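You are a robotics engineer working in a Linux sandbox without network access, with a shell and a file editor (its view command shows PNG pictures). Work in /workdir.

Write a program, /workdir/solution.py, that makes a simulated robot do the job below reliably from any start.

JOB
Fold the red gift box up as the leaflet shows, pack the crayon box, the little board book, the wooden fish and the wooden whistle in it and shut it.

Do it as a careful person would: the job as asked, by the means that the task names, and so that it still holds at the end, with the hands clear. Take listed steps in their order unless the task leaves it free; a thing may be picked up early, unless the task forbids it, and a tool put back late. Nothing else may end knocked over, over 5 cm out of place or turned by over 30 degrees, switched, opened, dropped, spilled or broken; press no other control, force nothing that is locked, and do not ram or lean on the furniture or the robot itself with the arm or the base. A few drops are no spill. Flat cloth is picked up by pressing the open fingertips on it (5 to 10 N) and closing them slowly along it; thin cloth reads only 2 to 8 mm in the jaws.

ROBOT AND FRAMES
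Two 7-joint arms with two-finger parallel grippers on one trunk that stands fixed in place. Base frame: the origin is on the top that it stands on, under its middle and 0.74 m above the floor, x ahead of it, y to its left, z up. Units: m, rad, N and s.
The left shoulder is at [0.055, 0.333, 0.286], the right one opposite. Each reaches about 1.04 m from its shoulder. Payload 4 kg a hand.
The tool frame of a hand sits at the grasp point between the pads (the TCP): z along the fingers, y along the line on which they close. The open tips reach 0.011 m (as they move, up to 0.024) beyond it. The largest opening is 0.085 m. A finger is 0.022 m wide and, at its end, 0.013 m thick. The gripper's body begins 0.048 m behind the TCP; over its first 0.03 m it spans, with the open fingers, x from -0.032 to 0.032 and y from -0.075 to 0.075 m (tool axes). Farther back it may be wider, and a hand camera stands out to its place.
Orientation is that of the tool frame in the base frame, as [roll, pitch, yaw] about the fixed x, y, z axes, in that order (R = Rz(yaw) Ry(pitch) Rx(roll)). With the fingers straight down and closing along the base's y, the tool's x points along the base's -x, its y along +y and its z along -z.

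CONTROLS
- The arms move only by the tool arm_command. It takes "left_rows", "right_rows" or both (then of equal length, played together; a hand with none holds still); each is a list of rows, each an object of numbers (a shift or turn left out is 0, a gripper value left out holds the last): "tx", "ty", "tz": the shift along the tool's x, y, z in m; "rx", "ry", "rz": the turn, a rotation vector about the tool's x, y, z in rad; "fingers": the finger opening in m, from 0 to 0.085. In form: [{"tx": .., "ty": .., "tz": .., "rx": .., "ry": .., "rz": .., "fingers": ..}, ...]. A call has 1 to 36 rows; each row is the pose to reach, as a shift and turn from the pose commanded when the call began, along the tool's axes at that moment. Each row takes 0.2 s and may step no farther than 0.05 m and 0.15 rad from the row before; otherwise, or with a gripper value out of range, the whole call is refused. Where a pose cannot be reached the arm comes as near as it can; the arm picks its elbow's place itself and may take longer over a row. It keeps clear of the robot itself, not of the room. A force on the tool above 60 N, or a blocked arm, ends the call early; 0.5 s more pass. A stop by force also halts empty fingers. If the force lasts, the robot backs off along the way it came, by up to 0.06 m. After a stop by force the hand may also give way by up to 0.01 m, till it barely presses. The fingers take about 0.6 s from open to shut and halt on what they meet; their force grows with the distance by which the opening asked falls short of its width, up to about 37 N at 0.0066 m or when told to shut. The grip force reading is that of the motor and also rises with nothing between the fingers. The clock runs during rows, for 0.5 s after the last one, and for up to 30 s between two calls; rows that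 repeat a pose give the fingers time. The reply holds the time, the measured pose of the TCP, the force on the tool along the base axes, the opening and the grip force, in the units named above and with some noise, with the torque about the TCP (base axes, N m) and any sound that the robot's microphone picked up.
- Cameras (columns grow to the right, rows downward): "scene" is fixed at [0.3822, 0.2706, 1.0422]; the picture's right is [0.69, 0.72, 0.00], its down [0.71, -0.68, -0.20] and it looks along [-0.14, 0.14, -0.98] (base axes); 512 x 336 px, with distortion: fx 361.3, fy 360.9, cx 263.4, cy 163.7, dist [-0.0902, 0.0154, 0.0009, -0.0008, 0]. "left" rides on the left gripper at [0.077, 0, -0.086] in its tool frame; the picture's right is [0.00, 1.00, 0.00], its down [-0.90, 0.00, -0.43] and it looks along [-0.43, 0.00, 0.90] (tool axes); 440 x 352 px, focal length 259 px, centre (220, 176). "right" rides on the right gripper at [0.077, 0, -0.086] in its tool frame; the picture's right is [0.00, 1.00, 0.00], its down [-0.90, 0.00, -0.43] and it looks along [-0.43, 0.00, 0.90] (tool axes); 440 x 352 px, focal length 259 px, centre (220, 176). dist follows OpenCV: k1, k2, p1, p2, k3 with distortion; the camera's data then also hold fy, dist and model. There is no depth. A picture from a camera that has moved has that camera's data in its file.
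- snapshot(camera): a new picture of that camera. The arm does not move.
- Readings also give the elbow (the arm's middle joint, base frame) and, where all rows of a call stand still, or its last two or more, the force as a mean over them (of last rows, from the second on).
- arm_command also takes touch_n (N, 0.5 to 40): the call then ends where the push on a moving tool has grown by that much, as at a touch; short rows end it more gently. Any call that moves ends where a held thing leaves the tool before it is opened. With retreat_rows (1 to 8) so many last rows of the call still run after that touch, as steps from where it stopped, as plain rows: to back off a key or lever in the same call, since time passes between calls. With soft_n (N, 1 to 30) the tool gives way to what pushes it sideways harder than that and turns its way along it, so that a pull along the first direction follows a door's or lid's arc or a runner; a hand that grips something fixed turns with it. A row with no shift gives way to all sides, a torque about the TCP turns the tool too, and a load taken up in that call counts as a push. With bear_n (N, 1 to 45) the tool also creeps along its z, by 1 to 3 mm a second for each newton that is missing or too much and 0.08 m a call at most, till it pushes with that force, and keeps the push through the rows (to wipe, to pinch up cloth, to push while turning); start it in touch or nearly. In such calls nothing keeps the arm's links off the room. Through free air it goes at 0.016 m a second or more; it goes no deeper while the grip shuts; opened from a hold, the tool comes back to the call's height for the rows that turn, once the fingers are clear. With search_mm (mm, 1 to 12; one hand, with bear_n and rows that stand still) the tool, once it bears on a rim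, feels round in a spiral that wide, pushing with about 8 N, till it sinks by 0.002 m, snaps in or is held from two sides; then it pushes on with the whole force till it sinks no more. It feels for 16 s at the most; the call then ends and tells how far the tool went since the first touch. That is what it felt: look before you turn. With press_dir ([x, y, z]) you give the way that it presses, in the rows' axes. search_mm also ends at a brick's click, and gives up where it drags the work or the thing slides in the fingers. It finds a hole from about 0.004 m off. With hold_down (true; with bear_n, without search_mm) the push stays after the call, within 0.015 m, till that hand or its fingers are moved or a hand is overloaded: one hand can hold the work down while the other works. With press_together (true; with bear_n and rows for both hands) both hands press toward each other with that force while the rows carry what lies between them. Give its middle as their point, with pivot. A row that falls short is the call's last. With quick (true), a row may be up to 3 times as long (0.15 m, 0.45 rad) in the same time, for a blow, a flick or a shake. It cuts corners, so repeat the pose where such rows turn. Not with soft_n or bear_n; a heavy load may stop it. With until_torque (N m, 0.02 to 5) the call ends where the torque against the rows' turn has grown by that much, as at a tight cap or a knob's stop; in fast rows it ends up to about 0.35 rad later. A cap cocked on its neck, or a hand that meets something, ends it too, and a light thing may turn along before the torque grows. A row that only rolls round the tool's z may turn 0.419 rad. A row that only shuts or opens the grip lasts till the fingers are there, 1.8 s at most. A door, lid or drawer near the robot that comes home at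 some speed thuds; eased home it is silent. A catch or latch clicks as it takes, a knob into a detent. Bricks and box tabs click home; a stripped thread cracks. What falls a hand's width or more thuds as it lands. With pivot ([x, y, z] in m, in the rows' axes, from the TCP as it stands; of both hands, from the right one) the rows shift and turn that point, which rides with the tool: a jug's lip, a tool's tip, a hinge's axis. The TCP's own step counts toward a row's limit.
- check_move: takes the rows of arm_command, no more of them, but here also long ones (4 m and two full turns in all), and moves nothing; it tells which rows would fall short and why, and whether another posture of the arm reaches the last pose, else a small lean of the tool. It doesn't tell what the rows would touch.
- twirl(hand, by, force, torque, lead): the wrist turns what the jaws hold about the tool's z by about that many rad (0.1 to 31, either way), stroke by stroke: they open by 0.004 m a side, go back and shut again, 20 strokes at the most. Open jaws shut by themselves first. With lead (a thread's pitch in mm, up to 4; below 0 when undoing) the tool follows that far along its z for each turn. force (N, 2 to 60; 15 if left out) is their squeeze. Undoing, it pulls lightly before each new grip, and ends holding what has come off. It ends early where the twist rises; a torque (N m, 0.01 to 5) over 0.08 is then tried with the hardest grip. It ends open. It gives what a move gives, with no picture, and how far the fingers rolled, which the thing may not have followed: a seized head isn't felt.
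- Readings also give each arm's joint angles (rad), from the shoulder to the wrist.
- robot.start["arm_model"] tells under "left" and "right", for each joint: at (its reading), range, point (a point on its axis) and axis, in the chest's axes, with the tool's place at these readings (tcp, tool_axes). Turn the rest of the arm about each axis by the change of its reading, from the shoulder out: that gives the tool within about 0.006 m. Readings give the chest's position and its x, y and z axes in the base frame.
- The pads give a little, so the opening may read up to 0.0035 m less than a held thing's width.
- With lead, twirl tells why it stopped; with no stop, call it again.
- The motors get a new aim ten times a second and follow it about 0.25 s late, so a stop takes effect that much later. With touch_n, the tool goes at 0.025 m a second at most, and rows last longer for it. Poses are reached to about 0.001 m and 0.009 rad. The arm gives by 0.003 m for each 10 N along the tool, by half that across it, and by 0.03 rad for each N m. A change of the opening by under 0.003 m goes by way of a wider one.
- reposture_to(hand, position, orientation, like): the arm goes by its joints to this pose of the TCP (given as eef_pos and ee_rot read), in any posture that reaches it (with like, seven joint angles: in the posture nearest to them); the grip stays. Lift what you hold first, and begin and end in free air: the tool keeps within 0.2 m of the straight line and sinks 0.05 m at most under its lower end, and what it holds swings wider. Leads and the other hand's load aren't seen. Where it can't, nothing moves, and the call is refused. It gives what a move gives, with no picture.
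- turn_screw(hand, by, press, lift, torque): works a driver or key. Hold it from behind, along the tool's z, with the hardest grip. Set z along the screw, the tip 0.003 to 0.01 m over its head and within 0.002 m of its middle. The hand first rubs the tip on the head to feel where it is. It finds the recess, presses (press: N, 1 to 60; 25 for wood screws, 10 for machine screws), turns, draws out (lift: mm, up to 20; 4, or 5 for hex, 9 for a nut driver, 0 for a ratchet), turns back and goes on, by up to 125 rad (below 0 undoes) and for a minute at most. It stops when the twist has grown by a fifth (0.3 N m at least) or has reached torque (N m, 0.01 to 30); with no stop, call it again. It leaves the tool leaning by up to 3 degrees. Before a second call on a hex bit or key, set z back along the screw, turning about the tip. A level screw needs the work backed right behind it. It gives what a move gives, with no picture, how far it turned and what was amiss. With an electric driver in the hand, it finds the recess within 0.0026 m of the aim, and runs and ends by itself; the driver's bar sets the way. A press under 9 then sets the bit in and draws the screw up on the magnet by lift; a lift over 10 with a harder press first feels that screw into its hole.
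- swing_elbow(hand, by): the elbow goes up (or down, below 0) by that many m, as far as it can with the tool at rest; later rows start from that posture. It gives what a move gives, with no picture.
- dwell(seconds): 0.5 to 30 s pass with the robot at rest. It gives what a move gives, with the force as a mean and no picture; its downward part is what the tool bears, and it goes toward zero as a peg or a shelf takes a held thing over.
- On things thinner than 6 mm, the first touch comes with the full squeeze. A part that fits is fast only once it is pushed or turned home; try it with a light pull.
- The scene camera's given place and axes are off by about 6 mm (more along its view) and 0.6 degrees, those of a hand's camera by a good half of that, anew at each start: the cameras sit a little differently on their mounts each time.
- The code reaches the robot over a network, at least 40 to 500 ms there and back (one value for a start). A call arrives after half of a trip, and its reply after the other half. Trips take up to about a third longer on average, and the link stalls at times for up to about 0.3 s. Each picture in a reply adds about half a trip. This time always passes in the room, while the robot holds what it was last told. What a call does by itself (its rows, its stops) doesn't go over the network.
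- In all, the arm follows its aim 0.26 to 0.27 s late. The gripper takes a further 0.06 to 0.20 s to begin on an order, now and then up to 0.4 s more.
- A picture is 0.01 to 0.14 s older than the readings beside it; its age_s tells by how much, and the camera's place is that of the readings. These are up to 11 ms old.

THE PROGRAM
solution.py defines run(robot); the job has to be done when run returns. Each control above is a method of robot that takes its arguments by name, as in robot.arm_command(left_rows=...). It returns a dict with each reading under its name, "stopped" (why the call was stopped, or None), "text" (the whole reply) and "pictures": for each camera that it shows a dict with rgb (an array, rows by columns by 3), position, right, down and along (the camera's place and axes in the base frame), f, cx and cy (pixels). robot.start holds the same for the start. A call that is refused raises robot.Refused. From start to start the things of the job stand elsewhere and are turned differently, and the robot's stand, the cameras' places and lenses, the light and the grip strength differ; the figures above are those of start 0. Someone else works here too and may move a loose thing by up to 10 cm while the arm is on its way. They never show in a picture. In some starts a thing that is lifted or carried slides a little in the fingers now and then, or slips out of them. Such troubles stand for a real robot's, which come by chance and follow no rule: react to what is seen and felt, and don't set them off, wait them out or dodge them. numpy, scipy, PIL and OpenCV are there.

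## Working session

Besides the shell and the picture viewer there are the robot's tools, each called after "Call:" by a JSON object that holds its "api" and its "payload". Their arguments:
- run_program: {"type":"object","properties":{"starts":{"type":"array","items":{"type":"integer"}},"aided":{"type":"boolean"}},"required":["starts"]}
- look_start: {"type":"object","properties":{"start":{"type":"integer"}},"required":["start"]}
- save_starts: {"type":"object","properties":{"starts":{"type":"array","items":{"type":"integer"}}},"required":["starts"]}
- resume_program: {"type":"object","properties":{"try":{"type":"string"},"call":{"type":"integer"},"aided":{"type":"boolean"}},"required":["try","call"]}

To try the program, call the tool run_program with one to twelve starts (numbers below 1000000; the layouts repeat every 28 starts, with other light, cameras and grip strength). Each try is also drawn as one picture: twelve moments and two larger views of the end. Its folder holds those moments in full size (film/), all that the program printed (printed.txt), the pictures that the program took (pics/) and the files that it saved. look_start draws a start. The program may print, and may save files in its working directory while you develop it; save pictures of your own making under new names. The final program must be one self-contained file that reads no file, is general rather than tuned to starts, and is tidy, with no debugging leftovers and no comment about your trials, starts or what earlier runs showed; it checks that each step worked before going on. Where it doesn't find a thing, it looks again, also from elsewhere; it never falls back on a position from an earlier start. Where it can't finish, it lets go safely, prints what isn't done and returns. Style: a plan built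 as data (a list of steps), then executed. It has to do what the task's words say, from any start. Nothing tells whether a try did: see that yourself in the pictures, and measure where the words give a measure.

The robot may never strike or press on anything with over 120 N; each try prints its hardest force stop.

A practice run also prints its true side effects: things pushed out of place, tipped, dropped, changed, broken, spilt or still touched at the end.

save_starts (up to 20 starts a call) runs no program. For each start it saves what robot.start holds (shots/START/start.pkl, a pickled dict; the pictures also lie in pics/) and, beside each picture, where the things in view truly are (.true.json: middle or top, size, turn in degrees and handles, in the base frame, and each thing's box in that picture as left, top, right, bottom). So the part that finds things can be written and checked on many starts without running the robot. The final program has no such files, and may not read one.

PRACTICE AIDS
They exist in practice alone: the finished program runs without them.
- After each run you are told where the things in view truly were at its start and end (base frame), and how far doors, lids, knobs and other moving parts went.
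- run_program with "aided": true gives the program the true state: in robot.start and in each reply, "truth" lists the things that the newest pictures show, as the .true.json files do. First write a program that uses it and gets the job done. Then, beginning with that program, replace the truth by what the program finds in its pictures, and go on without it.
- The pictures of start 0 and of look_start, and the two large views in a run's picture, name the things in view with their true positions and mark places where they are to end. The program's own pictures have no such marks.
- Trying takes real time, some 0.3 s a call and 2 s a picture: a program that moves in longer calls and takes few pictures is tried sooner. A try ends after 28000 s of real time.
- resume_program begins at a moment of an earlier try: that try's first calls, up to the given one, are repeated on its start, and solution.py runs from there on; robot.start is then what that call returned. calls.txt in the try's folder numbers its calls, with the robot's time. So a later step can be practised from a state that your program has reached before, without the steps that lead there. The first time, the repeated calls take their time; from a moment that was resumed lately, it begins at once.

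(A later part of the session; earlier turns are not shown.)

```bash
cd /workdir; cat parts/7_strokes.py; cat dev_tuck.py
```

```text
# ------------------------------------------------------------------------------------------------ strokes
# A stroke is a list of moves of the working hand, in the box's frame. Creases spring back, so each is bent well past
# its place and held there. A way of doing a fold offers several holds for the other hand and several variants of
# each stroke; which of them suit the arms depends on where the box lies.
Move = namedtuple("Move", "verb way amount")
Method = namedtuple("Method", "holds strokes")
NIP = Move("nip", [], None)
HOLD = Move("hold", [], None)
LID_HINGE, LID_LENGTH = vec(0, 0.062, 0.0605), 0.114


def go(way, step=0.045):
    return Move("go", way, step)


def stay(seconds):
    return Move("stay", [], seconds)


def poses_of(stroke):
    return [pose for move in stroke for pose in move.way]


def blend(x, xs, *tables):
    return [np.interp(x, xs, table) for table in tables]


def pinch_hold(u, camera, lean=0, down=0.0, height=0.034):
    """The front wall in the jaws. Unless told otherwise, the fingertips stay above the packed toys."""
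    pose = opened(tips(vec(u, -0.059, height), tool(camera * X, np.sign(u) * X, lean)), 0.034)
    return Move("pinch", [drawn_back(pose, 0.11), pose], down)


def pinch_holds(side, spots, **more):
    return [pinch_hold(-side * u, camera, lean, **more) for camera in SIDES for u, lean in spots]


def press_hold(point, camera_side, toward, lean, newtons):
    """The open fingertips pressed on flat card."""
    pose = tips(point + (THICK + 0.011 * sin(lean)) * Z, tool(camera_side, toward, lean), 0.06)
    return Move("press", [raised(pose, 0.12), pose], newtons)


def beside(crease, out, camera, far, high, lean=0.0):
    """The shut fingertips' inner edge so far out from a crease and so high."""
    return tips(crease + far * out + high * Z, tool(camera * out, out, lean), edge=-camera)


def behind(hinge, out, fold, radius, angle, R, half_width=0.00625):
    """The shut fingertips on the back of a panel that has turned by an angle from one direction toward another."""
    push = fold * cos(angle) - out * sin(angle)
    standoff = 0.0015 + abs(0.011 * R[:, 0] @ push) + abs(half_width * R[:, 1] @ push)
    return tips(hinge + radius * (out * cos(angle) + fold * sin(angle)) - standoff * push, R)


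def liftings(crease, out, camera, length, preload):
    """Two ways to raise a flat flap to 60 degrees: from underneath where it overhangs the table, or by pressing on its edge."""
    def at(far, high, lean=30):
        return beside(crease, out, camera, far, high, lean)

    under, pressed, clear = length - 0.012, length - preload, length + 0.012
    arc = [at((pressed - a * 4e-5) * cos(a), pressed * sin(a), np.interp(a, [0, 40, 70], [0, 8, 30])) for a in range(5, 61, 5)]
    return [[go([at(clear, 0.11), at(clear, 0.02)]), Move("dip", [at(clear, -0.026), at(under, -0.024)], None),
             go([at(under * cos(a), under * sin(a)) for a in range(0, 61, 10)], 0.02)],
            [go([at(clear, 0.09, 0), at(clear, 0.03, 0)]), Move("lower", [at(clear, 0.0015, 0)], None),
             Move("prise", [at(clear, -0.0005, 0), at(pressed, -0.0005, 0), *arc], 6.5)]]


def bent_over(crease, out, radius, angle, lean, camera=1):
    return beside(crease, out, camera, radius * cos(angle) + 0.0015 * sin(angle), radius * sin(angle) + 0.0015 * (1 - cos(angle)), lean)


def front_wall(u):
    """Lift the edge by pressing on it till it stays off the table, do so again from lower down, and push the wall far over."""
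    crease = vec(u, -0.059, 0)

    def stroke(camera, lean):
        def way(*spots):
            return [beside(crease, -Y, camera, *spot) for spot in spots]

        def lift(*angles):
            return way((0.068, -0.001), *[(0.0475 * cos(a), 0.061 * sin(a) - 0.001) for a in angles])

        over = [bent_over(crease, -Y, 0.047, a, np.interp(a, [90, 150], [8, lean]), camera) for a in range(90, 151, 10)]
        return [go(way((0.068, 0.09), (0.068, 0.03))), Move("lower", way((0.068, 0.0015)), None),
                go(lift(0, 5, 10, 20, 27) + way((0.064, 0.026), (0.068, 0.015)), 0.004),
                go(lift(0, 5, 10, 20, 35) + way((0.03, 0.038), (0.015, 0.043), (0.0015, 0.047, 8)), 0.004),
                go(over[1:]), stay(25), go(over[::-1] + way((0.02, 0.05), (0.02, 0.11)))]

    holds = [press_hold(vec(u, 0.035 + 0.035 * abs(cos(a)), 0), camera * heading(a), heading(a), lean, 38)
             for a in range(0, 181, 30) for camera in SIDES for lean in (0, 15, 30)]
    return Method(holds, [[stroke(1, 20), stroke(1, 32), stroke(-1, 32)]])


def back_wall(side):
    """Lift the lid by the edge of its tuck flap, slide down its back and push the wall far over."""
    crease, middle = vec(side * 0.05, 0.059, 0), vec(0, 0.059, 0)
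    lift = [beside(crease, Y, 1, 0.2 * cos(a), 0.2 * sin(a), np.interp(a, [70, 120], [32, 10])) for a in range(70, 121, 10)]
    over = [bent_over(middle, Y, r, a, 10) for r, a in ((0.1, 116), (0.048, 116), (0.048, 126), (0.048, 140), (0.048, 154))]
    away = [beside(middle, Y, 1, far, high, 25) for far, high in ((0.03, 0.05), (0.08, 0.08), (0.1, 0.15))]
    strokes = [[*lifting, go(lift + over), stay(30), go(over[:0:-1] + away)] for lifting in liftings(crease, Y, 1, 0.2263, 0.0035)]
    holds = [press_hold(vec(side * 0.185, 0, 0), camera * side * X, side * X, lean, 30) for camera, lean in ((1, 15), (-1, 28))]
    return Method(holds, [strokes])


def ears(side):
    """Push the back ear and the front ear of one side round toward each other."""
    def sideways(angle):
        return heading(angle) * vec(side, 1, 1)

    def back(a):
        camera, lean, toward = blend(a, [-25, 0, 30, 60, 90, 120, 155], [-25, -30, -40, -60, -80, -90, -90],
                                     [40, 35, 30, 24, 19, 19, 22], [-25, -35, -55, -80, -90, -90, -90])
        R = tool(sideways(camera), sideways(toward), lean)
        return behind(vec(side * 0.095, 0.059, 0.03), side * X, -Y, np.interp(a, [0, 60], [0.049, 0.04]), a, R)

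    def front(a):
        return behind(vec(side * 0.095, -0.059, 0.042), side * X, Y, 0.036, a, tool(-Y), 0.014)

    def stroke(way):
        start, end = shifted(way[0], vec(side * 0.03, 0, 0.01)), shifted(way[7], vec(side * 0.03, 0, 0.02))
        return [go([raised(start, 0.05), start] + way), stay(10), go(way[:6:-1] + [end, raised(end, 0.04)])]

    return Method(pinch_holds(side, [(0.06, 0), (0.06, 10)], height=0.024),
                  [[stroke([back(a) for a in np.linspace(-38, 155, 13)])], [stroke([front(a) for a in np.linspace(-35, 155, 13)])]])


def side_wall(side, first):
    """Lift the side flap, push its inner wall over the ears, roll it down in the jaws, and slide or press its tabs home.

    Till the first of these walls holds it, the back wall sags under the lid's weight, and is pushed upright beforehand.
    """
    crease, out = vec(side * 0.0982, 0, 0), side * X

    def jaws(*spans):
        return [tips(vec(side * (inner + outer) / 2, -0.015, z), tool(-Y), outer - inner) for inner, outer, z in spans]

    def stroke(camera, lifting):
        way = [beside(crease, out, camera, 0.102 * cos(a), 0.102 * sin(a), 30) for a in (70, 80)]
        way += [behind(vec(side * 0.095, 0, 0.06), out, Z, 0.042, a, tool(camera * out, out, np.interp(a, [90, 150], [22, 0])))
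                for a in range(95, 171, 15)]
        return [*lifting, go(way, 0.02),
                go(jaws(*[(0.06, outer, 0.076) for outer in (0.06, 0.077, 0.094, 0.111, 0.128)], (0.06, 0.128, 0.056)), 0.008),
                go(jaws((0.06, 0.114, 0.055), (0.06, 0.1005, 0.054), (0.058, 0.1005, 0.046), (0.06, 0.1005, 0.034), (0.064, 0.1005, 0.022), (0.07, 0.1005, 0.014),
                        (0.077, 0.1, 0.012), (0.084, 0.1, 0.012)), 0.004),
                go(jaws((0.0945, 0.0955, 0.012))), stay(3), go(jaws((0.0915, 0.0985, 0.012))),
                Move("click", jaws((0.0915, 0.0985, 0.002), (0.087, 0.103, 0.012), (0.0945, 0.0955, 0.016), (0.0945, 0.0955, 0.002)), 0.003),
                go(jaws((0.08, 0.11, 0.012))), go(jaws((0.08, 0.11, 0.085))),
                Move("click", jaws(*[(0.09, 0.09, z) for z in (0.085, 0.066, 0.06, 0.057, 0.054)]), 0.003), go(jaws((0.08, 0.11, 0.1)))]

    def righting(camera):
        way = [tips(vec(side * 0.125, v, z), tool(camera * out, out, 8)) for v, z in ((0.14, 0.24), (0.14, 0.135), (0.1, 0.135), (0.062, 0.135))]
        return [go(way[:3]), go(way[3:], 0.008), stay(1), go([way[2]], 0.004), go([shifted(way[2], 0.06 * out)])]

    rolls = [stroke(camera, lifting) for camera in SIDES for lifting in liftings(crease, out, camera, 0.1231, 0.0045)]
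    return Method(pinch_holds(side, [(0.06, 0), (0.06, 10)], down=0.002, height=0.024), [[righting(camera) for camera in SIDES]] * first + [rolls])


def twisting(way, keep):
    """Nip a flap from above, turn it along a way and let go part of the way back."""
    start, end = opened(way[0], 0.04), opened(way[keep], 0.04)
    return [go([drawn_back(start, 0.06), start]), NIP, go(way), go(way[:keep - 1:-1]), go([end]), go([drawn_back(end, 0.05)])]


def wing(side):
    """Break the wing's crease by a twist, then squeeze the wing flat on the lid with the jaws from the side."""
    def twist(pitch):
        hinge, turns = vec(side * 0.087, 0.06, 0.136), turn(Z, -side * np.linspace(0, 100, 11))
        return [tips(hinge + T @ vec(side * 0.031, 0, 0), T @ tool(side * X, side * X, pitch)) for T in turns]

    def jaws(*spots):
        R = tool(-side * X, side * X, 45)
        return [tips(vec(side * (0.087 + out), 0.062 + front + opening / 2, z), R, opening, 1) for out, front, z, opening in spots]

    inward = jaws((0.07, -0.018, 0.15, 0.045), (0.05, -0.018, 0.112, 0.045), (0.028, -0.024, 0.112, 0.045), (0.012, -0.033, 0.112, 0.045),
                  (-0.006, -0.034, 0.112, 0.045), (-0.018, -0.027, 0.112, 0.033), (-0.024, -0.016, 0.112, 0.019),
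                  (-0.024, -0.009, 0.112, 0.0115))
    outward = jaws((-0.02, -0.062, 0.112, 0.075), (0.05, -0.062, 0.16, 0.075))
    squeezes = [[go(flip(inward), 0.008), stay(8), go(flip(outward))] for flip in (list, spun)]
    return Method(pinch_holds(side, [(0.025, 10), (0.025, 20), (0.04, 10)], down=0.0015),
                  [[twisting(twist(15), 7), twisting(spun(twist(30)), 7)], squeezes])


def on_lid(u, lid, radius):
    """A point on the outer face of the lid when it has swung forward by an angle."""
    return vec(u, np.interp(lid, [0, 30], [0.063, 0.0585]), LID_HINGE[2]) + turn(X, lid) @ vec(0, 0.0015, radius)


def on_tuck(u, lid, tuck, depth):
    return on_lid(u, lid, LID_LENGTH) - turn(X, lid) @ vec(0, 0.0015, 0) + turn(X, lid + tuck) @ vec(0, 0.0015, depth)


def spanning(camera, rear, front, opening):
    """Open jaws with one fingertip at each point."""
    lean = np.degrees(np.arctan2(rear[2] - front[2], rear[1] - front[1]))
    return tips((rear + front) / 2, tool(camera * X, -Y, lean), opening)


def astride(u, camera, lid, tuck, depth, opening):
    """Open jaws over the ridge between the lid and its tuck flap: one fingertip on each."""
    front, foot, up = on_tuck(u, lid, tuck, depth), on_lid(u, lid, 0), turn(X, lid) @ Z
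    radius = (front - foot) @ up
    radius -= np.sqrt(max(opening ** 2 - norm(front - foot - radius * up) ** 2, 0))
    return spanning(camera, foot + radius * up, front, opening)


def pushing_tuck(u, camera):
    """The front fingertip presses the tuck flap down, far out since the lid gives way, and the jaws close round both."""
    spots = [(0.078, 0.245, 0.06), (0.078, 0.206, 0.06), (0.05, 0.203, 0.06), (0.035, 0.197, 0.06), (0.028, 0.191, 0.06), (0.023, 0.182, 0.06),
             (0.022, 0.174, 0.056), (0.027, 0.169, 0.048), (0.034, 0.166, 0.04)]
    way = [tips(vec(u, v + opening / 2, z), tool(camera * X), opening) for v, z, opening in spots]
    return way + [astride(u, camera, -4, 112, 0.0345, 0.036)]


def tuck_flap(side):
    """Break the tuck flap's crease by a twist, then bend it down between the open fingertips."""
    def twist(camera, lean):
        turns = [(turn(X, 2 - 13 * t), turn(X, 2 + 65 * t)) for t in np.linspace(0, 1, 9)]
        return [tips(LID_HINGE + side * 0.035 * X + LID_LENGTH * lid @ Z + 0.018 * tuck @ Z, tuck @ tool(camera * X, X, side * lean))
                for lid, tuck in turns]

    def bend(camera):
        way = pushing_tuck(side * 0.03, camera)
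        return [go(way + [astride(side * 0.03, camera, -4, 120, 0.0335, 0.036)], 0.008), stay(5), go([way[-1], way[-2], raised(way[-2], 0.07)], 0.01)]

    return Method(pinch_holds(side, [(0.06, 0), (0.06, 10)], down=0.0015),
                  [[twisting(twist(camera, lean), 5) for camera in SIDES for lean in (0, 25)], [bend(camera) for camera in SIDES]])


def lid():
    """Swing the lid down with its tuck flap kept bent, so that it enters the box, while the other hand backs the box."""
    def stroke(camera):
        take = pushing_tuck(0, camera) + [astride(0, camera, angle, 112, 0.0345, 0.036) for angle in (0, 12, 24)]
        swing = [astride(0, camera, *spot) for spot in ((30, 112, 0.036, 0.042), (42, 113, 0.035, 0.05), (52, 114, 0.034, 0.05),
                                                        (60, 114, 0.033, 0.05), (66, 113, 0.032, 0.05), (72, 110, 0.03, 0.05))]
        shut = [spanning(camera, on_lid(0, angle, 0.064), on_lid(0, angle, 0.064) - opening * turn(X, dip) @ Y, opening)
                for angle, opening, dip in ((73, 0.062, 5), (74, 0.075, 0), (80, 0.075, 0), (85, 0.075, 0), (90, 0.075, 0), (93, 0.075, 0))]
        return [go(take, 0.008), HOLD, go(swing, 0.008), go(shut[:1], 0.008), go(shut[1:2], 0.008),
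                go(shut[2:], 0.005), stay(10), Move("seat", [], 8), go([raised(shut[-1], 0.01)], 0.005), go([raised(shut[-1])])]

    stop = tips(vec(0, 0.061, 0.045), tool(Y, Y, 40), 0.06, -1)
    return Method([Move("stop", [shifted(stop, vec(0, 0.06, 0.02)), stop], None)], [[stroke(camera) for camera in SIDES]])


Slot = namedtuple("Slot", "u v yaws lean")
SLOTS = {"crayon box": Slot(-0.052, 0.006, [-90], 15), "board book": Slot(0.005, 0.02, [-90], 15),
         "wooden fish": Slot(0.057, 0.022, [-90], 15), "wooden whistle": Slot(0.027, -0.03, [0, 180], 0)}
TOY_BOUNDS = vec(-0.0755, -0.0425), vec(0.0755, 0.0555)  # within these the toys leave room for the fingers and the flaps
Grasp = namedtuple("Grasp", "name turn")


def grasps(name):
    square = np.ptp(TOYS[name].outline[:, 0]) < TOYS[name].width + 0.005
    return [Grasp(name, angle) for angle in range(0, 360, 90 if square else 180)]


def grasp_way(grasp):
    """From above to the grip on a toy, in the toy's frame."""
    width, R = TOYS[grasp.name].width, turn(Z, grasp.turn) @ tool(X, X, SLOTS[grasp.name].lean)
    pose = opened(tips(0.01 * Z, R, width), min(width + 0.024, OPEN))
    return [drawn_back(pose, 0.1), pose]


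def slot_ways(grasp):
    """The ways from above the box to a toy just over its floor, where the knuckles still clear the walls."""
    slot, outline, ways = SLOTS[grasp.name], TOYS[grasp.name].outline, []
    for yaw in slot.yaws:
        middle = turn(Z, yaw - grasp.turn) @ (outline.min(0) + outline.max(0)) / 2
        pose = raised(Place(slot.u - middle[0], slot.v - middle[1], yaw - grasp.turn).pose(grasp_way(grasp)[1]), THICK + 0.006)
        ways.append([raised(pose, 0.085), pose])
    return ways


def slot_shifts(name, packed):
    """Where a toy may go, as shifts from its slot: on the floor if the packed toys leave it room, and on top of them."""
    slot = SLOTS[name]
    middle, half = vec(slot.u, slot.v), np.abs(turn(Z, slot.yaws[0]) @ np.ptp(TOYS[name].outline, axis=0))[:2] / 2
    shifts = grid((-0.012, -0.012), (0.0125, 0.0125), 0.001).reshape(-1, 3)
    spots = middle + shifts[:, :2]
    taken = np.concatenate([[X], *(toy_points(*toy) for toy in packed.items())])[:, :2]
    room = norm(np.maximum(np.abs(taken - spots[:, None]) - half, 0)).min(1)
    room[((spots - half < TOY_BOUNDS[0]) | (spots + half > TOY_BOUNDS[1])).any(1)] = -1
    best = np.argmax(np.minimum(room, 0.005) - 0.15 * norm(shifts))
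    on_top = vec(-0.036 - slot.u, np.clip(slot.v, -0.012, 0.006) - slot.v, TOY_HEIGHT)
    return [shifts[best]] * int(room[best] > 0.001) + [on_top] * bool(packed)


def on_toy(name, toward, camera, lean, outward):
    """From above to the shut fingertips on a toy's top: in its middle, or out toward the side that the wrist leans to."""
    spot = outward * np.maximum(TOYS[name].outline.max(0) - 0.012, 0) * toward
    pose = tips(spot + TOY_HEIGHT * Z, tool(camera * toward, toward, lean), edge=camera)
    return [drawn_back(pose, 0.08), pose]


import sys; sys.path.insert(0,'/workdir')
from harness import *
def go_bend(robot,make,state='067_start73/state_13.pkl'):
    job,spy=begin(robot,state); e=job.eyes; b=job.body
    e.angles['tuck']=36
    ch=job.planner.folding(e.place.numbers[None],G.PLAN[13].methods)[1][0]
    w=poses_of(ch.strokes[1])[1]; u=w.p[0]; camera=int(np.sign(w.R[0,0])); log(ch.worker,u,camera)
    stroke=make(u,camera)
    mk=job.make
    def make_fine(move,f):
        if move.verb=='go' and move.amount<0.02:
            for p in densify(move.way,0.006): mk(go([p],move.amount),f)
        else: mk(move,f)
    job.make=make_fine
    job.perform(ch._replace(strokes=[stroke]),{})
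    return job,spy
def bend_only(robot,way,fine=True):
    job,spy=begin(robot,'067_start73/state_12.pkl'); e=job.eyes; b=job.body
    e.place=Place(0.3298,0.1031,-164.84); b.aim['left']=opened(b.pose('left'),0.036)
    camera=int(np.sign((e.place.R.T@b.pose('left').R)[0,0])); way=e.place.way(way(-0.03,camera))
    b.move('left',way[:2])
    if fine:
        for p in densify(way[1:],0.007): b.move('left',[p])
    else: b.move('left',way[2:],0.008)
    b.wait(2)
    return job
def old(u,camera):
    way=[tips(on_tuck(u, -6, tuck, 0.034) + 0.018 * Y, tool(camera * X), 0.036) for tuck in (20,40,60,80,95)]
    return [raised(way[0],0.04)]+way+[astride(u, camera, -4, tuck, depth, 0.036) for tuck, depth in ((112, 0.0345), (120, 0.0335))]
def new(u,camera): return pushing_tuck(u,camera)+[astride(u, camera, -4, 120, 0.0335, 0.036)]
```

```bash
cd /workdir; cat parts/9a_job.py
```

```text
# ------------------------------------------------------------------------------------------------ the job
BOX_VIEWS = [view(0.04, lean, 0.39) for lean in (20, 8)]
TABLE_VIEWS = [view(0, lean, 0.43) for lean in (-12, 5)]
WELL_FITTED, TOY_SEEN, TOY_CLEAR = 0.75, 0.35, 0.48


def partly(before, after, part):
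    """The angles of some creases part of the way from what they were."""
    return {name: before.get(name, 0) * (1 - part) + angle * part for name, angle in after.items()}


class Eyes:
    """What is known of the table and the things on it, and the looking that keeps it up to date."""

    def __init__(self, body):
        self.body = body
        self.room = Room(np.array([0.01 * X] + [arm.shoulder * (1, 1, 0) for arm in body.arm.values()]))
        self.planner = Planner(body.arm, self.room)
        self.lens = {hand: np.zeros(len(LENS_DOUBT)) for hand in HANDS}
        self.place, self.angles = None, {}
        self.toys, self.packed, self.last_seen = {}, {}, Place(0.3, 0, 0)
        self.overview, self.ours = [], []

    def note(self):
        self.room.put(self.place.point(card_points(self.angles)), [toy_points(*toy) for toy in self.toys.items()])

    def rest(self, hand, avoid):
        """Take a hand up and away from some balls of the other arm, if there is a way."""
        for _, pose in self.planner.rests(hand, self.body.aim[hand], avoid):
            with suppress(Blocked):
                return self.body.travel(hand, pose, self.room)

    def make_room(self, hand, way):
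        """Take the other hand out of the way of these poses, as far as it can go."""
        idle, arm = other(hand), self.body.arm[hand]
        balls = arm.along(*arrays(way + [self.body.aim[hand]]))[1]
        if gap(balls[:-1], self.body.balls(idle)).min() < 0.05:
            self.rest(idle, balls)

    def photograph(self, hand):
        posts = [post + z * Z for post in self.room.posts for z in np.arange(0.02, 0.4, 0.04)]
        fingers = np.concatenate([finger_ends(self.body.pose(hand), back) for back in (0.004, 0.014, 0.024)])
        balls = np.r_[posts, fingers, self.body.balls(other(hand)), self.body.balls(hand)[OUTER:]]
        radii = np.r_[np.full(len(posts), 0.046), np.full(len(fingers), 0.007), RADII, RADII[OUTER:]]
        return Picture(self.body.picture(hand), self.lens[hand], balls, radii)

    def photograph_at(self, target, poses, hands=HANDS, dislike=np.zeros_like):
        for hand, pose in self.planner.viewpoints(target, poses, hands, dislike):
            with suppress(Blocked):
                self.make_room(hand, [shifted(pose, ahead * pose.R @ SIGHT) for ahead in (0, 0.1, 0.2)])
                self.body.travel(hand, opened(pose, self.body.aim[hand].opening), self.room)
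                return self.photograph(hand)
        raise Blocked("no hand can look there")

    def look_round(self):
        """Lift the hands where they are and turn their cameras all round."""
        for hand in HANDS:
            p, R, _ = self.body.aim[hand]
            self.body.move(hand, [Pose(vec(p[0], p[1], max(p[2], 0.34)), R, OPEN)])
            self.body.raise_elbow(hand)
        for hand in HANDS:
            start = self.body.aim[hand]
            roll = np.degrees(self.body.arm[hand].chart(start)[2])
            for goal in np.linspace(130, -130, 5) * (1 if roll > 0 else -1):
                with suppress(Blocked):
                    self.body.move(hand, [start._replace(R=turn(Z, goal - roll) @ start.R)])
                self.overview.append(self.photograph(hand))

    def sweep(self, near):
        """Pictures of one part of the table after another, the nearest to a point first."""
        spots = grid((-0.1, -0.9), (0.6, 0.91), 0.3).reshape(-1, 3)
        for spot in [near] + sorted(spots[self.room.inside(spots) > -0.05], key=lambda spot: norm(spot - near)):
            with suppress(Blocked):
                yield self.photograph_at(spot, TABLE_VIEWS)

    def spot_card(self, pictures):
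        """Seek the card about the largest patch of red that the pictures agree on."""
        red, views = share(pictures, self.room.points, [picture.card for picture in pictures])
        patches, _ = ndimage.label((red > 0.5) & (self.room.inside(self.room.points) > -0.15))
        sizes = np.bincount(patches.ravel(), minlength=2)[1:]
        if sizes.max() < 100:
            return None
        middle = self.room.points[patches == 1 + sizes.argmax()].mean(0)
        place, _, quality = fit_card(pictures, search_card(pictures, middle, 0.12, self.angles), self.angles, {})
        return place if quality > 0.4 else None

    def seek_card(self, near):
        pictures = []
        for picture in self.sweep(near):
            pictures.append(picture)
            place = self.spot_card(pictures)
            if place:
                return place
        raise Failed("the box was not found")

    def in_box(self, points):
        return (np.abs(self.place.local(points)[..., :2]) < (0.09, 0.055)).all(-1)

    def spot_toy(self, pictures, name, near, radius, least=TOY_CLEAR):
        """Seek a toy on the table within some distance of a point: roughly at first, then closely."""
        masks = [picture.gay for picture in pictures], [picture.coloured(TOYS[name].hues) for picture in pictures]
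        card = cKDTree(self.place.point(card_points(self.angles, rims=False)))
        for cell, turn_step in ((0.004, 15), (0.001, 3)):
            points = grid(near - radius - 0.05, near + radius + 0.05, cell)
            handicap = (self.room.inside(points) < 0.012) + 0.2 * norm(points - near) + (norm(points - near) > radius)
            handicap += self.in_box(points) | (card.query(points, distance_upper_bound=0.02)[0] < 0.014)
            place, score = search_toy(pictures, *masks, name, points, handicap, turn_step)
            near, radius = place.p, 0.012
        return place if score > least else None

    def map_others(self):
        self.ours += [toy_points(*toy) for toy in self.toys.items()]
        self.room.find_others(self.overview, np.concatenate(self.ours))
        self.note()

    def survey(self):
        """Find the table, the card, the toys and what else is there, and learn how the cameras sit."""
        self.look_round()
        self.room.outline_table(self.overview)
        self.place = self.spot_card(self.overview) or self.seek_card(0.3 * X)
        self.place = fit_card(self.overview, self.place, {}, {}, list(self.lens.values()))[0]
        self.ours = [self.place.point(card_points({}))]
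        toys = {name: self.spot_toy(self.overview, name, self.place.p, 0.75, TOY_SEEN) for name in TOYS}
        self.toys = {name: place for name, place in toys.items() if place}
        self.map_others()
        near = []
        for hand in HANDS * 2:
            sides = [np.degrees(np.arctan2(*-picture.axes[1::-1, 1])) for picture in near[-2:-1]]
            with suppress(Blocked):
                near.append(self.photograph_at(self.place.p, BOX_VIEWS + TABLE_VIEWS, [hand], lambda a: sum(cos(a - side) for side in sides)))
        self.overview += near
        self.place, _, quality = fit_card(self.overview, self.place, {}, {}, list(self.lens.values()))
        if quality < WELL_FITTED:
            raise Failed("the card does not look as expected")
        self.map_others()

    def box_pictures(self, side):
        """Two pictures of the box, from a side (an angle in its frame) and from the opposite one, if the arms allow."""
        yaw = self.place.numbers[2] + side
        first = self.photograph_at(self.place.p, BOX_VIEWS, HANDS, lambda a: 0.6 * sin(a - yaw) ** 2)
        side = np.degrees(np.arctan2(*(first.position - self.place.p)[1::-1]))
        return [first, self.photograph_at(self.place.p, BOX_VIEWS, HANDS, lambda a: 0.3 * sin(a - yaw) ** 2 + 1.5 * (1 + cos(a - side)))]

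    def look(self, guesses=({},), side=0):
        """Find the box anew. Gives the angles measured under that guess at its creases which suits the pictures best."""
        for attempt in range(3):
            pictures, fits = self.box_pictures(side), []
            for guess in guesses:
                angles = {**self.angles, **guess}
                doubts = {name: 15 if name in guess else 5 if name in angles else 1 for name in CREASES}
                fit = fit_card(pictures, self.place, angles, doubts)
                if max([fit[2]] + [found[3] for found in fits]) < WELL_FITTED:
                    refit = fit_card(pictures, search_card(pictures, self.place.p, 0.14, angles), angles, doubts)
                    fit = max(fit, refit, key=lambda found: found[2])
                fits.append((mismatch(pictures, *fit[:2]), *fit))
            _, place, angles, quality = min(fits, key=lambda found: found[0])
            rivals = [{**angles, **{name: found[2][name] for name in guess}} for found, guess in zip(fits, guesses)]
            angles = min(rivals, key=lambda rival: mismatch(pictures, place, rival) + 150 * (rival is not rivals[0]))
            moved, self.place = norm(place.p - self.place.p), place if quality > 0.4 else self.seek_card(self.place.p)
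            self.note()
            if quality > WELL_FITTED and moved < 0.06:
                return angles
        raise Failed("the box does not look as expected")

    def check_box(self, hand):
        """A picture from where a hand is has to agree with the box's place."""
        place, _, quality = fit_card([self.photograph(hand)], self.place, self.angles, dict.fromkeys(self.angles, 5), (), 0.002)
        if quality < 0.5 or norm(place.p - self.place.p) > 0.008 or abs(wrap(place.numbers[2] - self.place.numbers[2])) > 2.5:
            raise Failed("the box is not where it was")

    def obstacles(self, name):
        """The points of the box and of the toys on the table but one."""
        return cKDTree(np.concatenate([self.place.point(card_points(self.angles))]
                                      + [toy_points(*toy) for toy in self.toys.items() if toy[0] != name]))

    def forget(self, name):
        self.last_seen = self.toys.pop(name, self.last_seen)
        self.note()

    def find_toy(self, name):
        """Look for a toy where it was last seen, then all over the table."""
        self.forget(name)
        for picture in self.sweep(self.last_seen.p):
            place = self.spot_toy([picture], name, picture.position * (1, 1, 0), 0.4)
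            if place:
                self.toys[name] = place
                return self.map_others()
        raise Failed(f"the {name} was not found")

    def toy_from(self, hand, name):
        """Find a toy anew, from where a hand is if it can be seen from there. Gives whether it could."""
        place = self.spot_toy([self.photograph(hand)], name, self.toys[name].p, 0.03)
        if place is None:
            self.find_toy(name)
            return False
        self.toys[name] = place
        self.note()
        return True

    def toy_in_box(self, name):
        """Whether a toy is seen in the box: beside the packed ones, where glare may pale it, or on top of them."""
        self.look()
        box = self.place
        floor = grid(box.p - 0.13, box.p + 0.13, 0.001, THICK)
        taken = cKDTree(np.concatenate([[X], *(toy_points(*toy) for toy in self.packed.items())])[:, :2])
        crowded = taken.query(box.local(floor)[..., :2], distance_upper_bound=0.02)[0] < TOYS[name].width / 2 - 0.003
        for side in (-90, -20, -160):
            picture = self.photograph_at(box.p, TABLE_VIEWS, HANDS, lambda a: 0.3 * (1 - cos(a - box.numbers[2] - side)))
            colour = picture.coloured(TOYS[name].hues)
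            patch = morph(colour, cv2.MORPH_CLOSE, 5)
            searches = [(~picture.red, colour | (picture.saturation < 0.3), floor, crowded), (patch, patch, floor + TOY_HEIGHT * Z, 0)]
            for mask, own, points, handicap in searches:
                place, score = search_toy([picture], [mask], [own], name, points, 1.0 * ~self.in_box(points) + handicap, 3)
                if score > TOY_CLEAR:
                    self.packed[name] = Place(*box.local(place.p)[:2], place.numbers[2] - box.numbers[2])
                    return True
        return False


class Job:
    """The steps of the job. Each looks whether it has worked, and raises Failed if not."""

    def __init__(self, robot):
        self.body = Body(robot)
        self.eyes = Eyes(self.body)
        self.room, self.planner = self.eyes.room, self.eyes.planner
        self.holder, self.unfolded, self.jammed = None, {}, False

    def survey(self, step, again):
        self.eyes.survey()

    def approach(self, hand, way, carrying=False):
        self.eyes.make_room(hand, way)
        self.body.travel(hand, way[0], self.room, carrying)

    def nip(self, hand):
        if not 0.001 < self.body.grip(hand, 0.0) < 0.007:
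            raise Failed("the card is not between the fingers")

    def lower(self, hand, pose):
        if self.body.feel(hand, pose):
            raise Failed("the fingers met something on their way down")

    def take_hold(self, hand, hold):
        above, pose = self.eyes.place.way(hold.way)
        self.holder = hand
        self.body.travel(hand, above, self.room)
        if hold.verb == "stop":
            return self.body.move(hand, [pose], 0.01)
        self.eyes.check_box(hand)
        if hold.verb == "press":
            return self.body.press(hand, pose, hold.amount)
        self.body.move(hand, [drawn_back(pose, 0.05)])
        self.lower(hand, pose)
        self.nip(hand)
        if hold.amount:
            self.body.move(hand, [opened(raised(pose, -hold.amount), 0.0)])

    def leave_hold(self, hand, hold):
        above, pose = self.eyes.place.way(hold.way)
        if hold.verb == "pinch":
            self.body.move(hand, [opened(pose, 0.0)])
            self.body.grip(hand, pose.opening)
        self.body.move(hand, [above])

    def slide(self, hand, hold, places):
        """Take the box by its front wall and slide it through some places."""
        way = [place.pose(opened(raised(hold.way[1], 0.0003), 0.0)) for place in places]
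        self.eyes.make_room(hand, self.eyes.place.way(hold.way) + way)
        self.take_hold(hand, hold)
        try:
            self.body.move(hand, way, 0.02, carrying=True)
        finally:
            self.eyes.place = places[int(np.argmin([self.body.miss(hand, pose) for pose in way]))]
            self.eyes.note()
        self.leave_hold(hand, hold)

    def drag(self, hand, hold, places):
        """Press on the flat card and draw it toward some places. It follows by two thirds of the fingers' travel."""
        by = 1.5 * (places[:4][-1].p - self.eyes.place.p)
        way = [shifted(pose, -by / 6) for pose in self.eyes.place.way(hold.way)]
        self.approach(hand, way + [shifted(way[1], by)])
        self.body.drag(hand, way[1], by, 10)
        self.eyes.place = places[:4][-1]

    def clear_way(self, states, rate):
        """Plan as if no toys lay on the table, and set aside those that the box would meet. Gives the step's cost then."""
        eyes = self.eyes
        self.room.put(eyes.place.point(card_points(eyes.angles)), [])
        cost, legs = self.planner.destination(eyes.place, eyes.angles, states, rate)
        eyes.note()
        if legs is None:
            raise Failed("no place for the box suits the arms")
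        places = [eyes.place] + [place for leg in legs for place in leg[2]]
        track = cKDTree(np.concatenate([place.point(card_points(eyes.angles)) for place in places]))
        in_the_way = [name for name, toy in eyes.toys.items() if track.query(toy_points(name, toy))[0].min() < 0.04]
        while in_the_way:
            name = min(in_the_way, key=self.awkwardness)
            in_the_way.remove(name)
            try:
                self.carry(name, lambda takings: self.planner.setting_aside(name, takings, eyes.obstacles(name), track), self.put_on_table)
            finally:
                self.let_go()
                eyes.find_toy(name)
        return cost

    def bring_box(self, states, rate):
        """Bring the box to where a step suits the arms. Gives the way of doing the step there."""
        hoped = 0.0
        for attempt in range(10):
            here = self.eyes.place.numbers[None]
            cost, choices = rate(here)
            if cost[0] + self.planner.lying(here, states)[0] < hoped + 0.2:
                return choices[0]
            hoped, legs = self.planner.destination(self.eyes.place, self.eyes.angles, states, rate)
            if legs == []:
                return choices[0]
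            if legs is None:
                hoped = self.clear_way(states, rate)
            elif legs[0][1].verb == "press":
                self.drag(*legs[0])
            else:
                for leg in legs:
                    self.slide(*leg)
            self.eyes.look()
        raise Failed("the box could not be brought to a place that suits the arms")

    def dip(self, hand, way):
        """Reach down past the table's edge and go on along a way."""
        touch = self.body.feel(hand, way[0])
        if touch:
            self.room.widen(finger_ends(touch).mean(0))
            raise Failed("the fingers met something at the table's edge")
        self.body.move(hand, way[1:], 0.01)

    def make(self, move, folding):
        """One move of a stroke."""
        body, hand, place = self.body, folding.worker, self.eyes.place
        way = place.way(move.way)
        if move.verb == "go":
            body.move(hand, way, move.amount)
        if move.verb == "stay":
            body.wait(move.amount)
        if move.verb == "nip":
            self.nip(hand)
        if move.verb == "lower":
            self.lower(hand, way[0])
        if move.verb == "dip":
            self.dip(hand, way)
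        if move.verb == "prise":
            beyond = body.push(hand, *way[:2], move.amount)
            body.move(hand, [shifted(pose, beyond) for pose in way[2:]], 0.02)
        if move.verb == "seat":
            self.jammed = norm(body.force(hand)) > move.amount
        if move.verb == "click":
            for pose in way:
                if not body.clicked:
                    body.move(hand, [pose], move.amount)
        if move.verb == "hold":
            self.take_hold(other(hand), folding.hold)

    def perform(self, folding, resting):
        worker, holder, place = folding.worker, other(folding.worker), self.eyes.place
        held_late = any(move is HOLD for move in folding.strokes[0])
        if not held_late:
            self.eyes.make_room(holder, place.way(folding.hold.way))
            self.take_hold(holder, folding.hold)
        for stroke in folding.strokes:
            way = place.way(poses_of(stroke))
            if held_late:
                self.eyes.make_room(worker, way)
            self.body.travel(worker, way[0], self.room)
            for move in stroke:
                self.make(move, folding)
        self.eyes.angles.update(resting)
        self.eyes.note()
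        self.eyes.make_room(holder, place.way(folding.hold.way))
        self.leave_hold(holder, folding.hold)

    def folded_right(self, step, before, after):
        """Look whether the creases of a fold rest where they should."""
        guesses = [partly(before, after, part) for part in (1, 0.5, 0)]
        guesses += [{**after, name: before.get(name, 0)} for name in step.furthest if len(step.furthest) > 1]
        angles = self.eyes.look(guesses, step.seen_from)
        done = all(abs(angles[name] - angle) < step.tolerance for name, angle in step.resting.items())
        self.eyes.angles.update(after if done else {name: angles[name] for name in after})
        self.eyes.note()
        return done and not self.jammed and (self.body.clicked or not step.clicks)

    def fold(self, step, again):
        if not again:
            self.unfolded, self.body.clicked = dict(self.eyes.angles), False
        before, after = self.unfolded, {**step.resting, **step.besides}
        if again and self.folded_right(step, before, after):
            return
        states = [{**before, **partly(before, step.furthest, part)} for part in (0, 0.1, 0.3, 0.6, 1)]
        self.perform(self.bring_box(states, lambda places: self.planner.folding(places, step.methods)), after)
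        if not self.folded_right(step, before, after):
            raise Failed("the card did not " + ("lock" if step.clicks else "stay folded"))

    def takings(self, name):
        return self.planner.taking(self.eyes.toys[name].numbers[None], name, self.eyes.obstacles(name))

    def awkwardness(self, name):
        return min(cost[0] for cost in self.takings(name).values())

    def free_toy(self, name):
        """While a toy lies where no hand takes it up well, draw it away by its top, as long as it follows."""
        for attempt in range(8):
            toy, awkward = self.eyes.toys[name], self.awkwardness(name)
            if awkward < 0.5:
                break
            cost, hand, way, by = self.planner.drawing(toy, name, self.eyes.obstacles(name))
            if awkward < min(NEVER, cost / 2) or cost > NEVER / 2:
                break
            self.approach(hand, way + [shifted(way[1], by)])
            self.body.drag(hand, way[1], by, 5)
            self.eyes.toys[name] = Place(*toy.numbers + by / 2)
            self.eyes.find_toy(name)
            if awkward < NEVER and norm(self.eyes.toys[name].p - toy.p) < norm(by) / 4:
                break
        if self.awkwardness(name) > NEVER:
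            raise Failed(f"the {name} lies out of the hands' reach")

    def aim_at_toy(self, name, choose):
        """Bring a hand over a toy, till its picture agrees with the aim. choose gives the best way of carrying it, and its cost."""
        hand = None
        for attempt in range(5):
            cost, choice = choose(self.takings(name))
            if cost > NEVER:
                break
            way = self.eyes.toys[name].way(grasp_way(choice.grasp))
            if hand == choice.hand and self.body.miss(hand, way[0]) < 0.025:
                return choice
            self.approach(choice.hand, way)
            hand = choice.hand if self.eyes.toy_from(choice.hand, name) else None
        raise Failed(f"the {name} is not where it can be taken up")

    def holds(self, hand, name):
        return -0.008 < self.body.opening(hand) - TOYS[name].width < 0.005

    def put_down(self, hand, name, way, early=1.0):
        """Feel down a way with a toy and let go, unless the toy meets something too early. Gives whether it was let go."""
        above, pose = (opened(pose, 0.0) for pose in way)
        self.body.move(hand, [above], carrying=True)
        if not self.holds(hand, name):
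            raise Failed(f"the {name} slipped out of the fingers")
        touch = self.body.feel(hand, raised(pose, -0.002))
        if touch and touch.p[2] > pose.p[2] + early and self.holds(hand, name):
            self.body.move(hand, [above], carrying=True)
            return False
        self.body.grip(hand, TOYS[name].width + 0.006)
        self.body.move(hand, [opened(above, TOYS[name].width + 0.006)], 0.015)
        return True

    def put_on_table(self, hand, name, way):
        self.approach(hand, [opened(pose, 0.0) for pose in way], carrying=True)
        self.eyes.last_seen = Place(*way[1].p[:2], 0)
        self.put_down(hand, name, way)

    def put_in_box(self, hand, name, way):
        box = self.eyes.place
        self.approach(hand, box.way([opened(pose, 0.0) for pose in way]), carrying=True)
        self.eyes.check_box(hand)
        for shift in slot_shifts(name, self.eyes.packed):
            if self.put_down(hand, name, box.way([shifted(pose, shift) for pose in way]), 0.007):
                return
        raise Failed(f"the {name} met something on its way into the box")

    def carry(self, name, choose, put):
        """Take a toy up and put it somewhere. If that fails while it is still held, put it back."""
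        hand, grasp, way = self.aim_at_toy(name, choose)
        above, pose = self.eyes.toys[name].way(grasp_way(grasp))
        self.body.move(hand, [above, drawn_back(pose, 0.03)])
        self.lower(hand, pose)
        self.body.grip(hand, 0.0)
        if not self.holds(hand, name):
            raise Failed(f"the {name} is not between the fingers")
        self.eyes.forget(name)
        try:
            self.body.move(hand, [opened(above, 0.0)], 0.02, carrying=True)
            put(hand, name, way)
        except Failed:
            if self.holds(hand, name):
                self.put_on_table(hand, name, [above, pose])
            raise

    def pack(self, step, again):
        def choose(takings):
            costs, choices = self.planner.packing(self.eyes.place.numbers[None], takings)
            return costs[0], choices[0]

        name = step.toy
        if again and name not in self.eyes.toys and self.eyes.toy_in_box(name):
            return
        self.eyes.find_toy(name)
        self.free_toy(name)
        takings = self.takings(name)
        self.bring_box([self.eyes.angles], lambda places: self.planner.packing(places, takings))
        self.carry(name, choose, self.put_in_box)
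        if not self.eyes.toy_in_box(name):
            raise Failed(f"the {name} is not seen in the box")

    def let_go(self):
        """Open the fingers a little and draw each hand back out of the work, the holding one last."""
        for hand in sorted(HANDS, key=lambda hand: hand == self.holder):
            pose = self.body.pose(hand)
            try:
                if pose.p[2] < 0.24:
                    self.body.grip(hand, min(pose.opening + 0.02, OPEN))
                    self.body.move(hand, [drawn_back(self.body.aim[hand], 0.1)], 0.015)
            except Failed as trouble:
                print(f"Letting go: {trouble}")

    def stand_back(self):
        """Take the hands up and away from each other, for a fresh start."""
        for hand in HANDS:
            try:
                self.eyes.rest(hand, self.body.balls(other(hand)))
            except Failed as trouble:
                print(f"Standing back: {trouble}")
```

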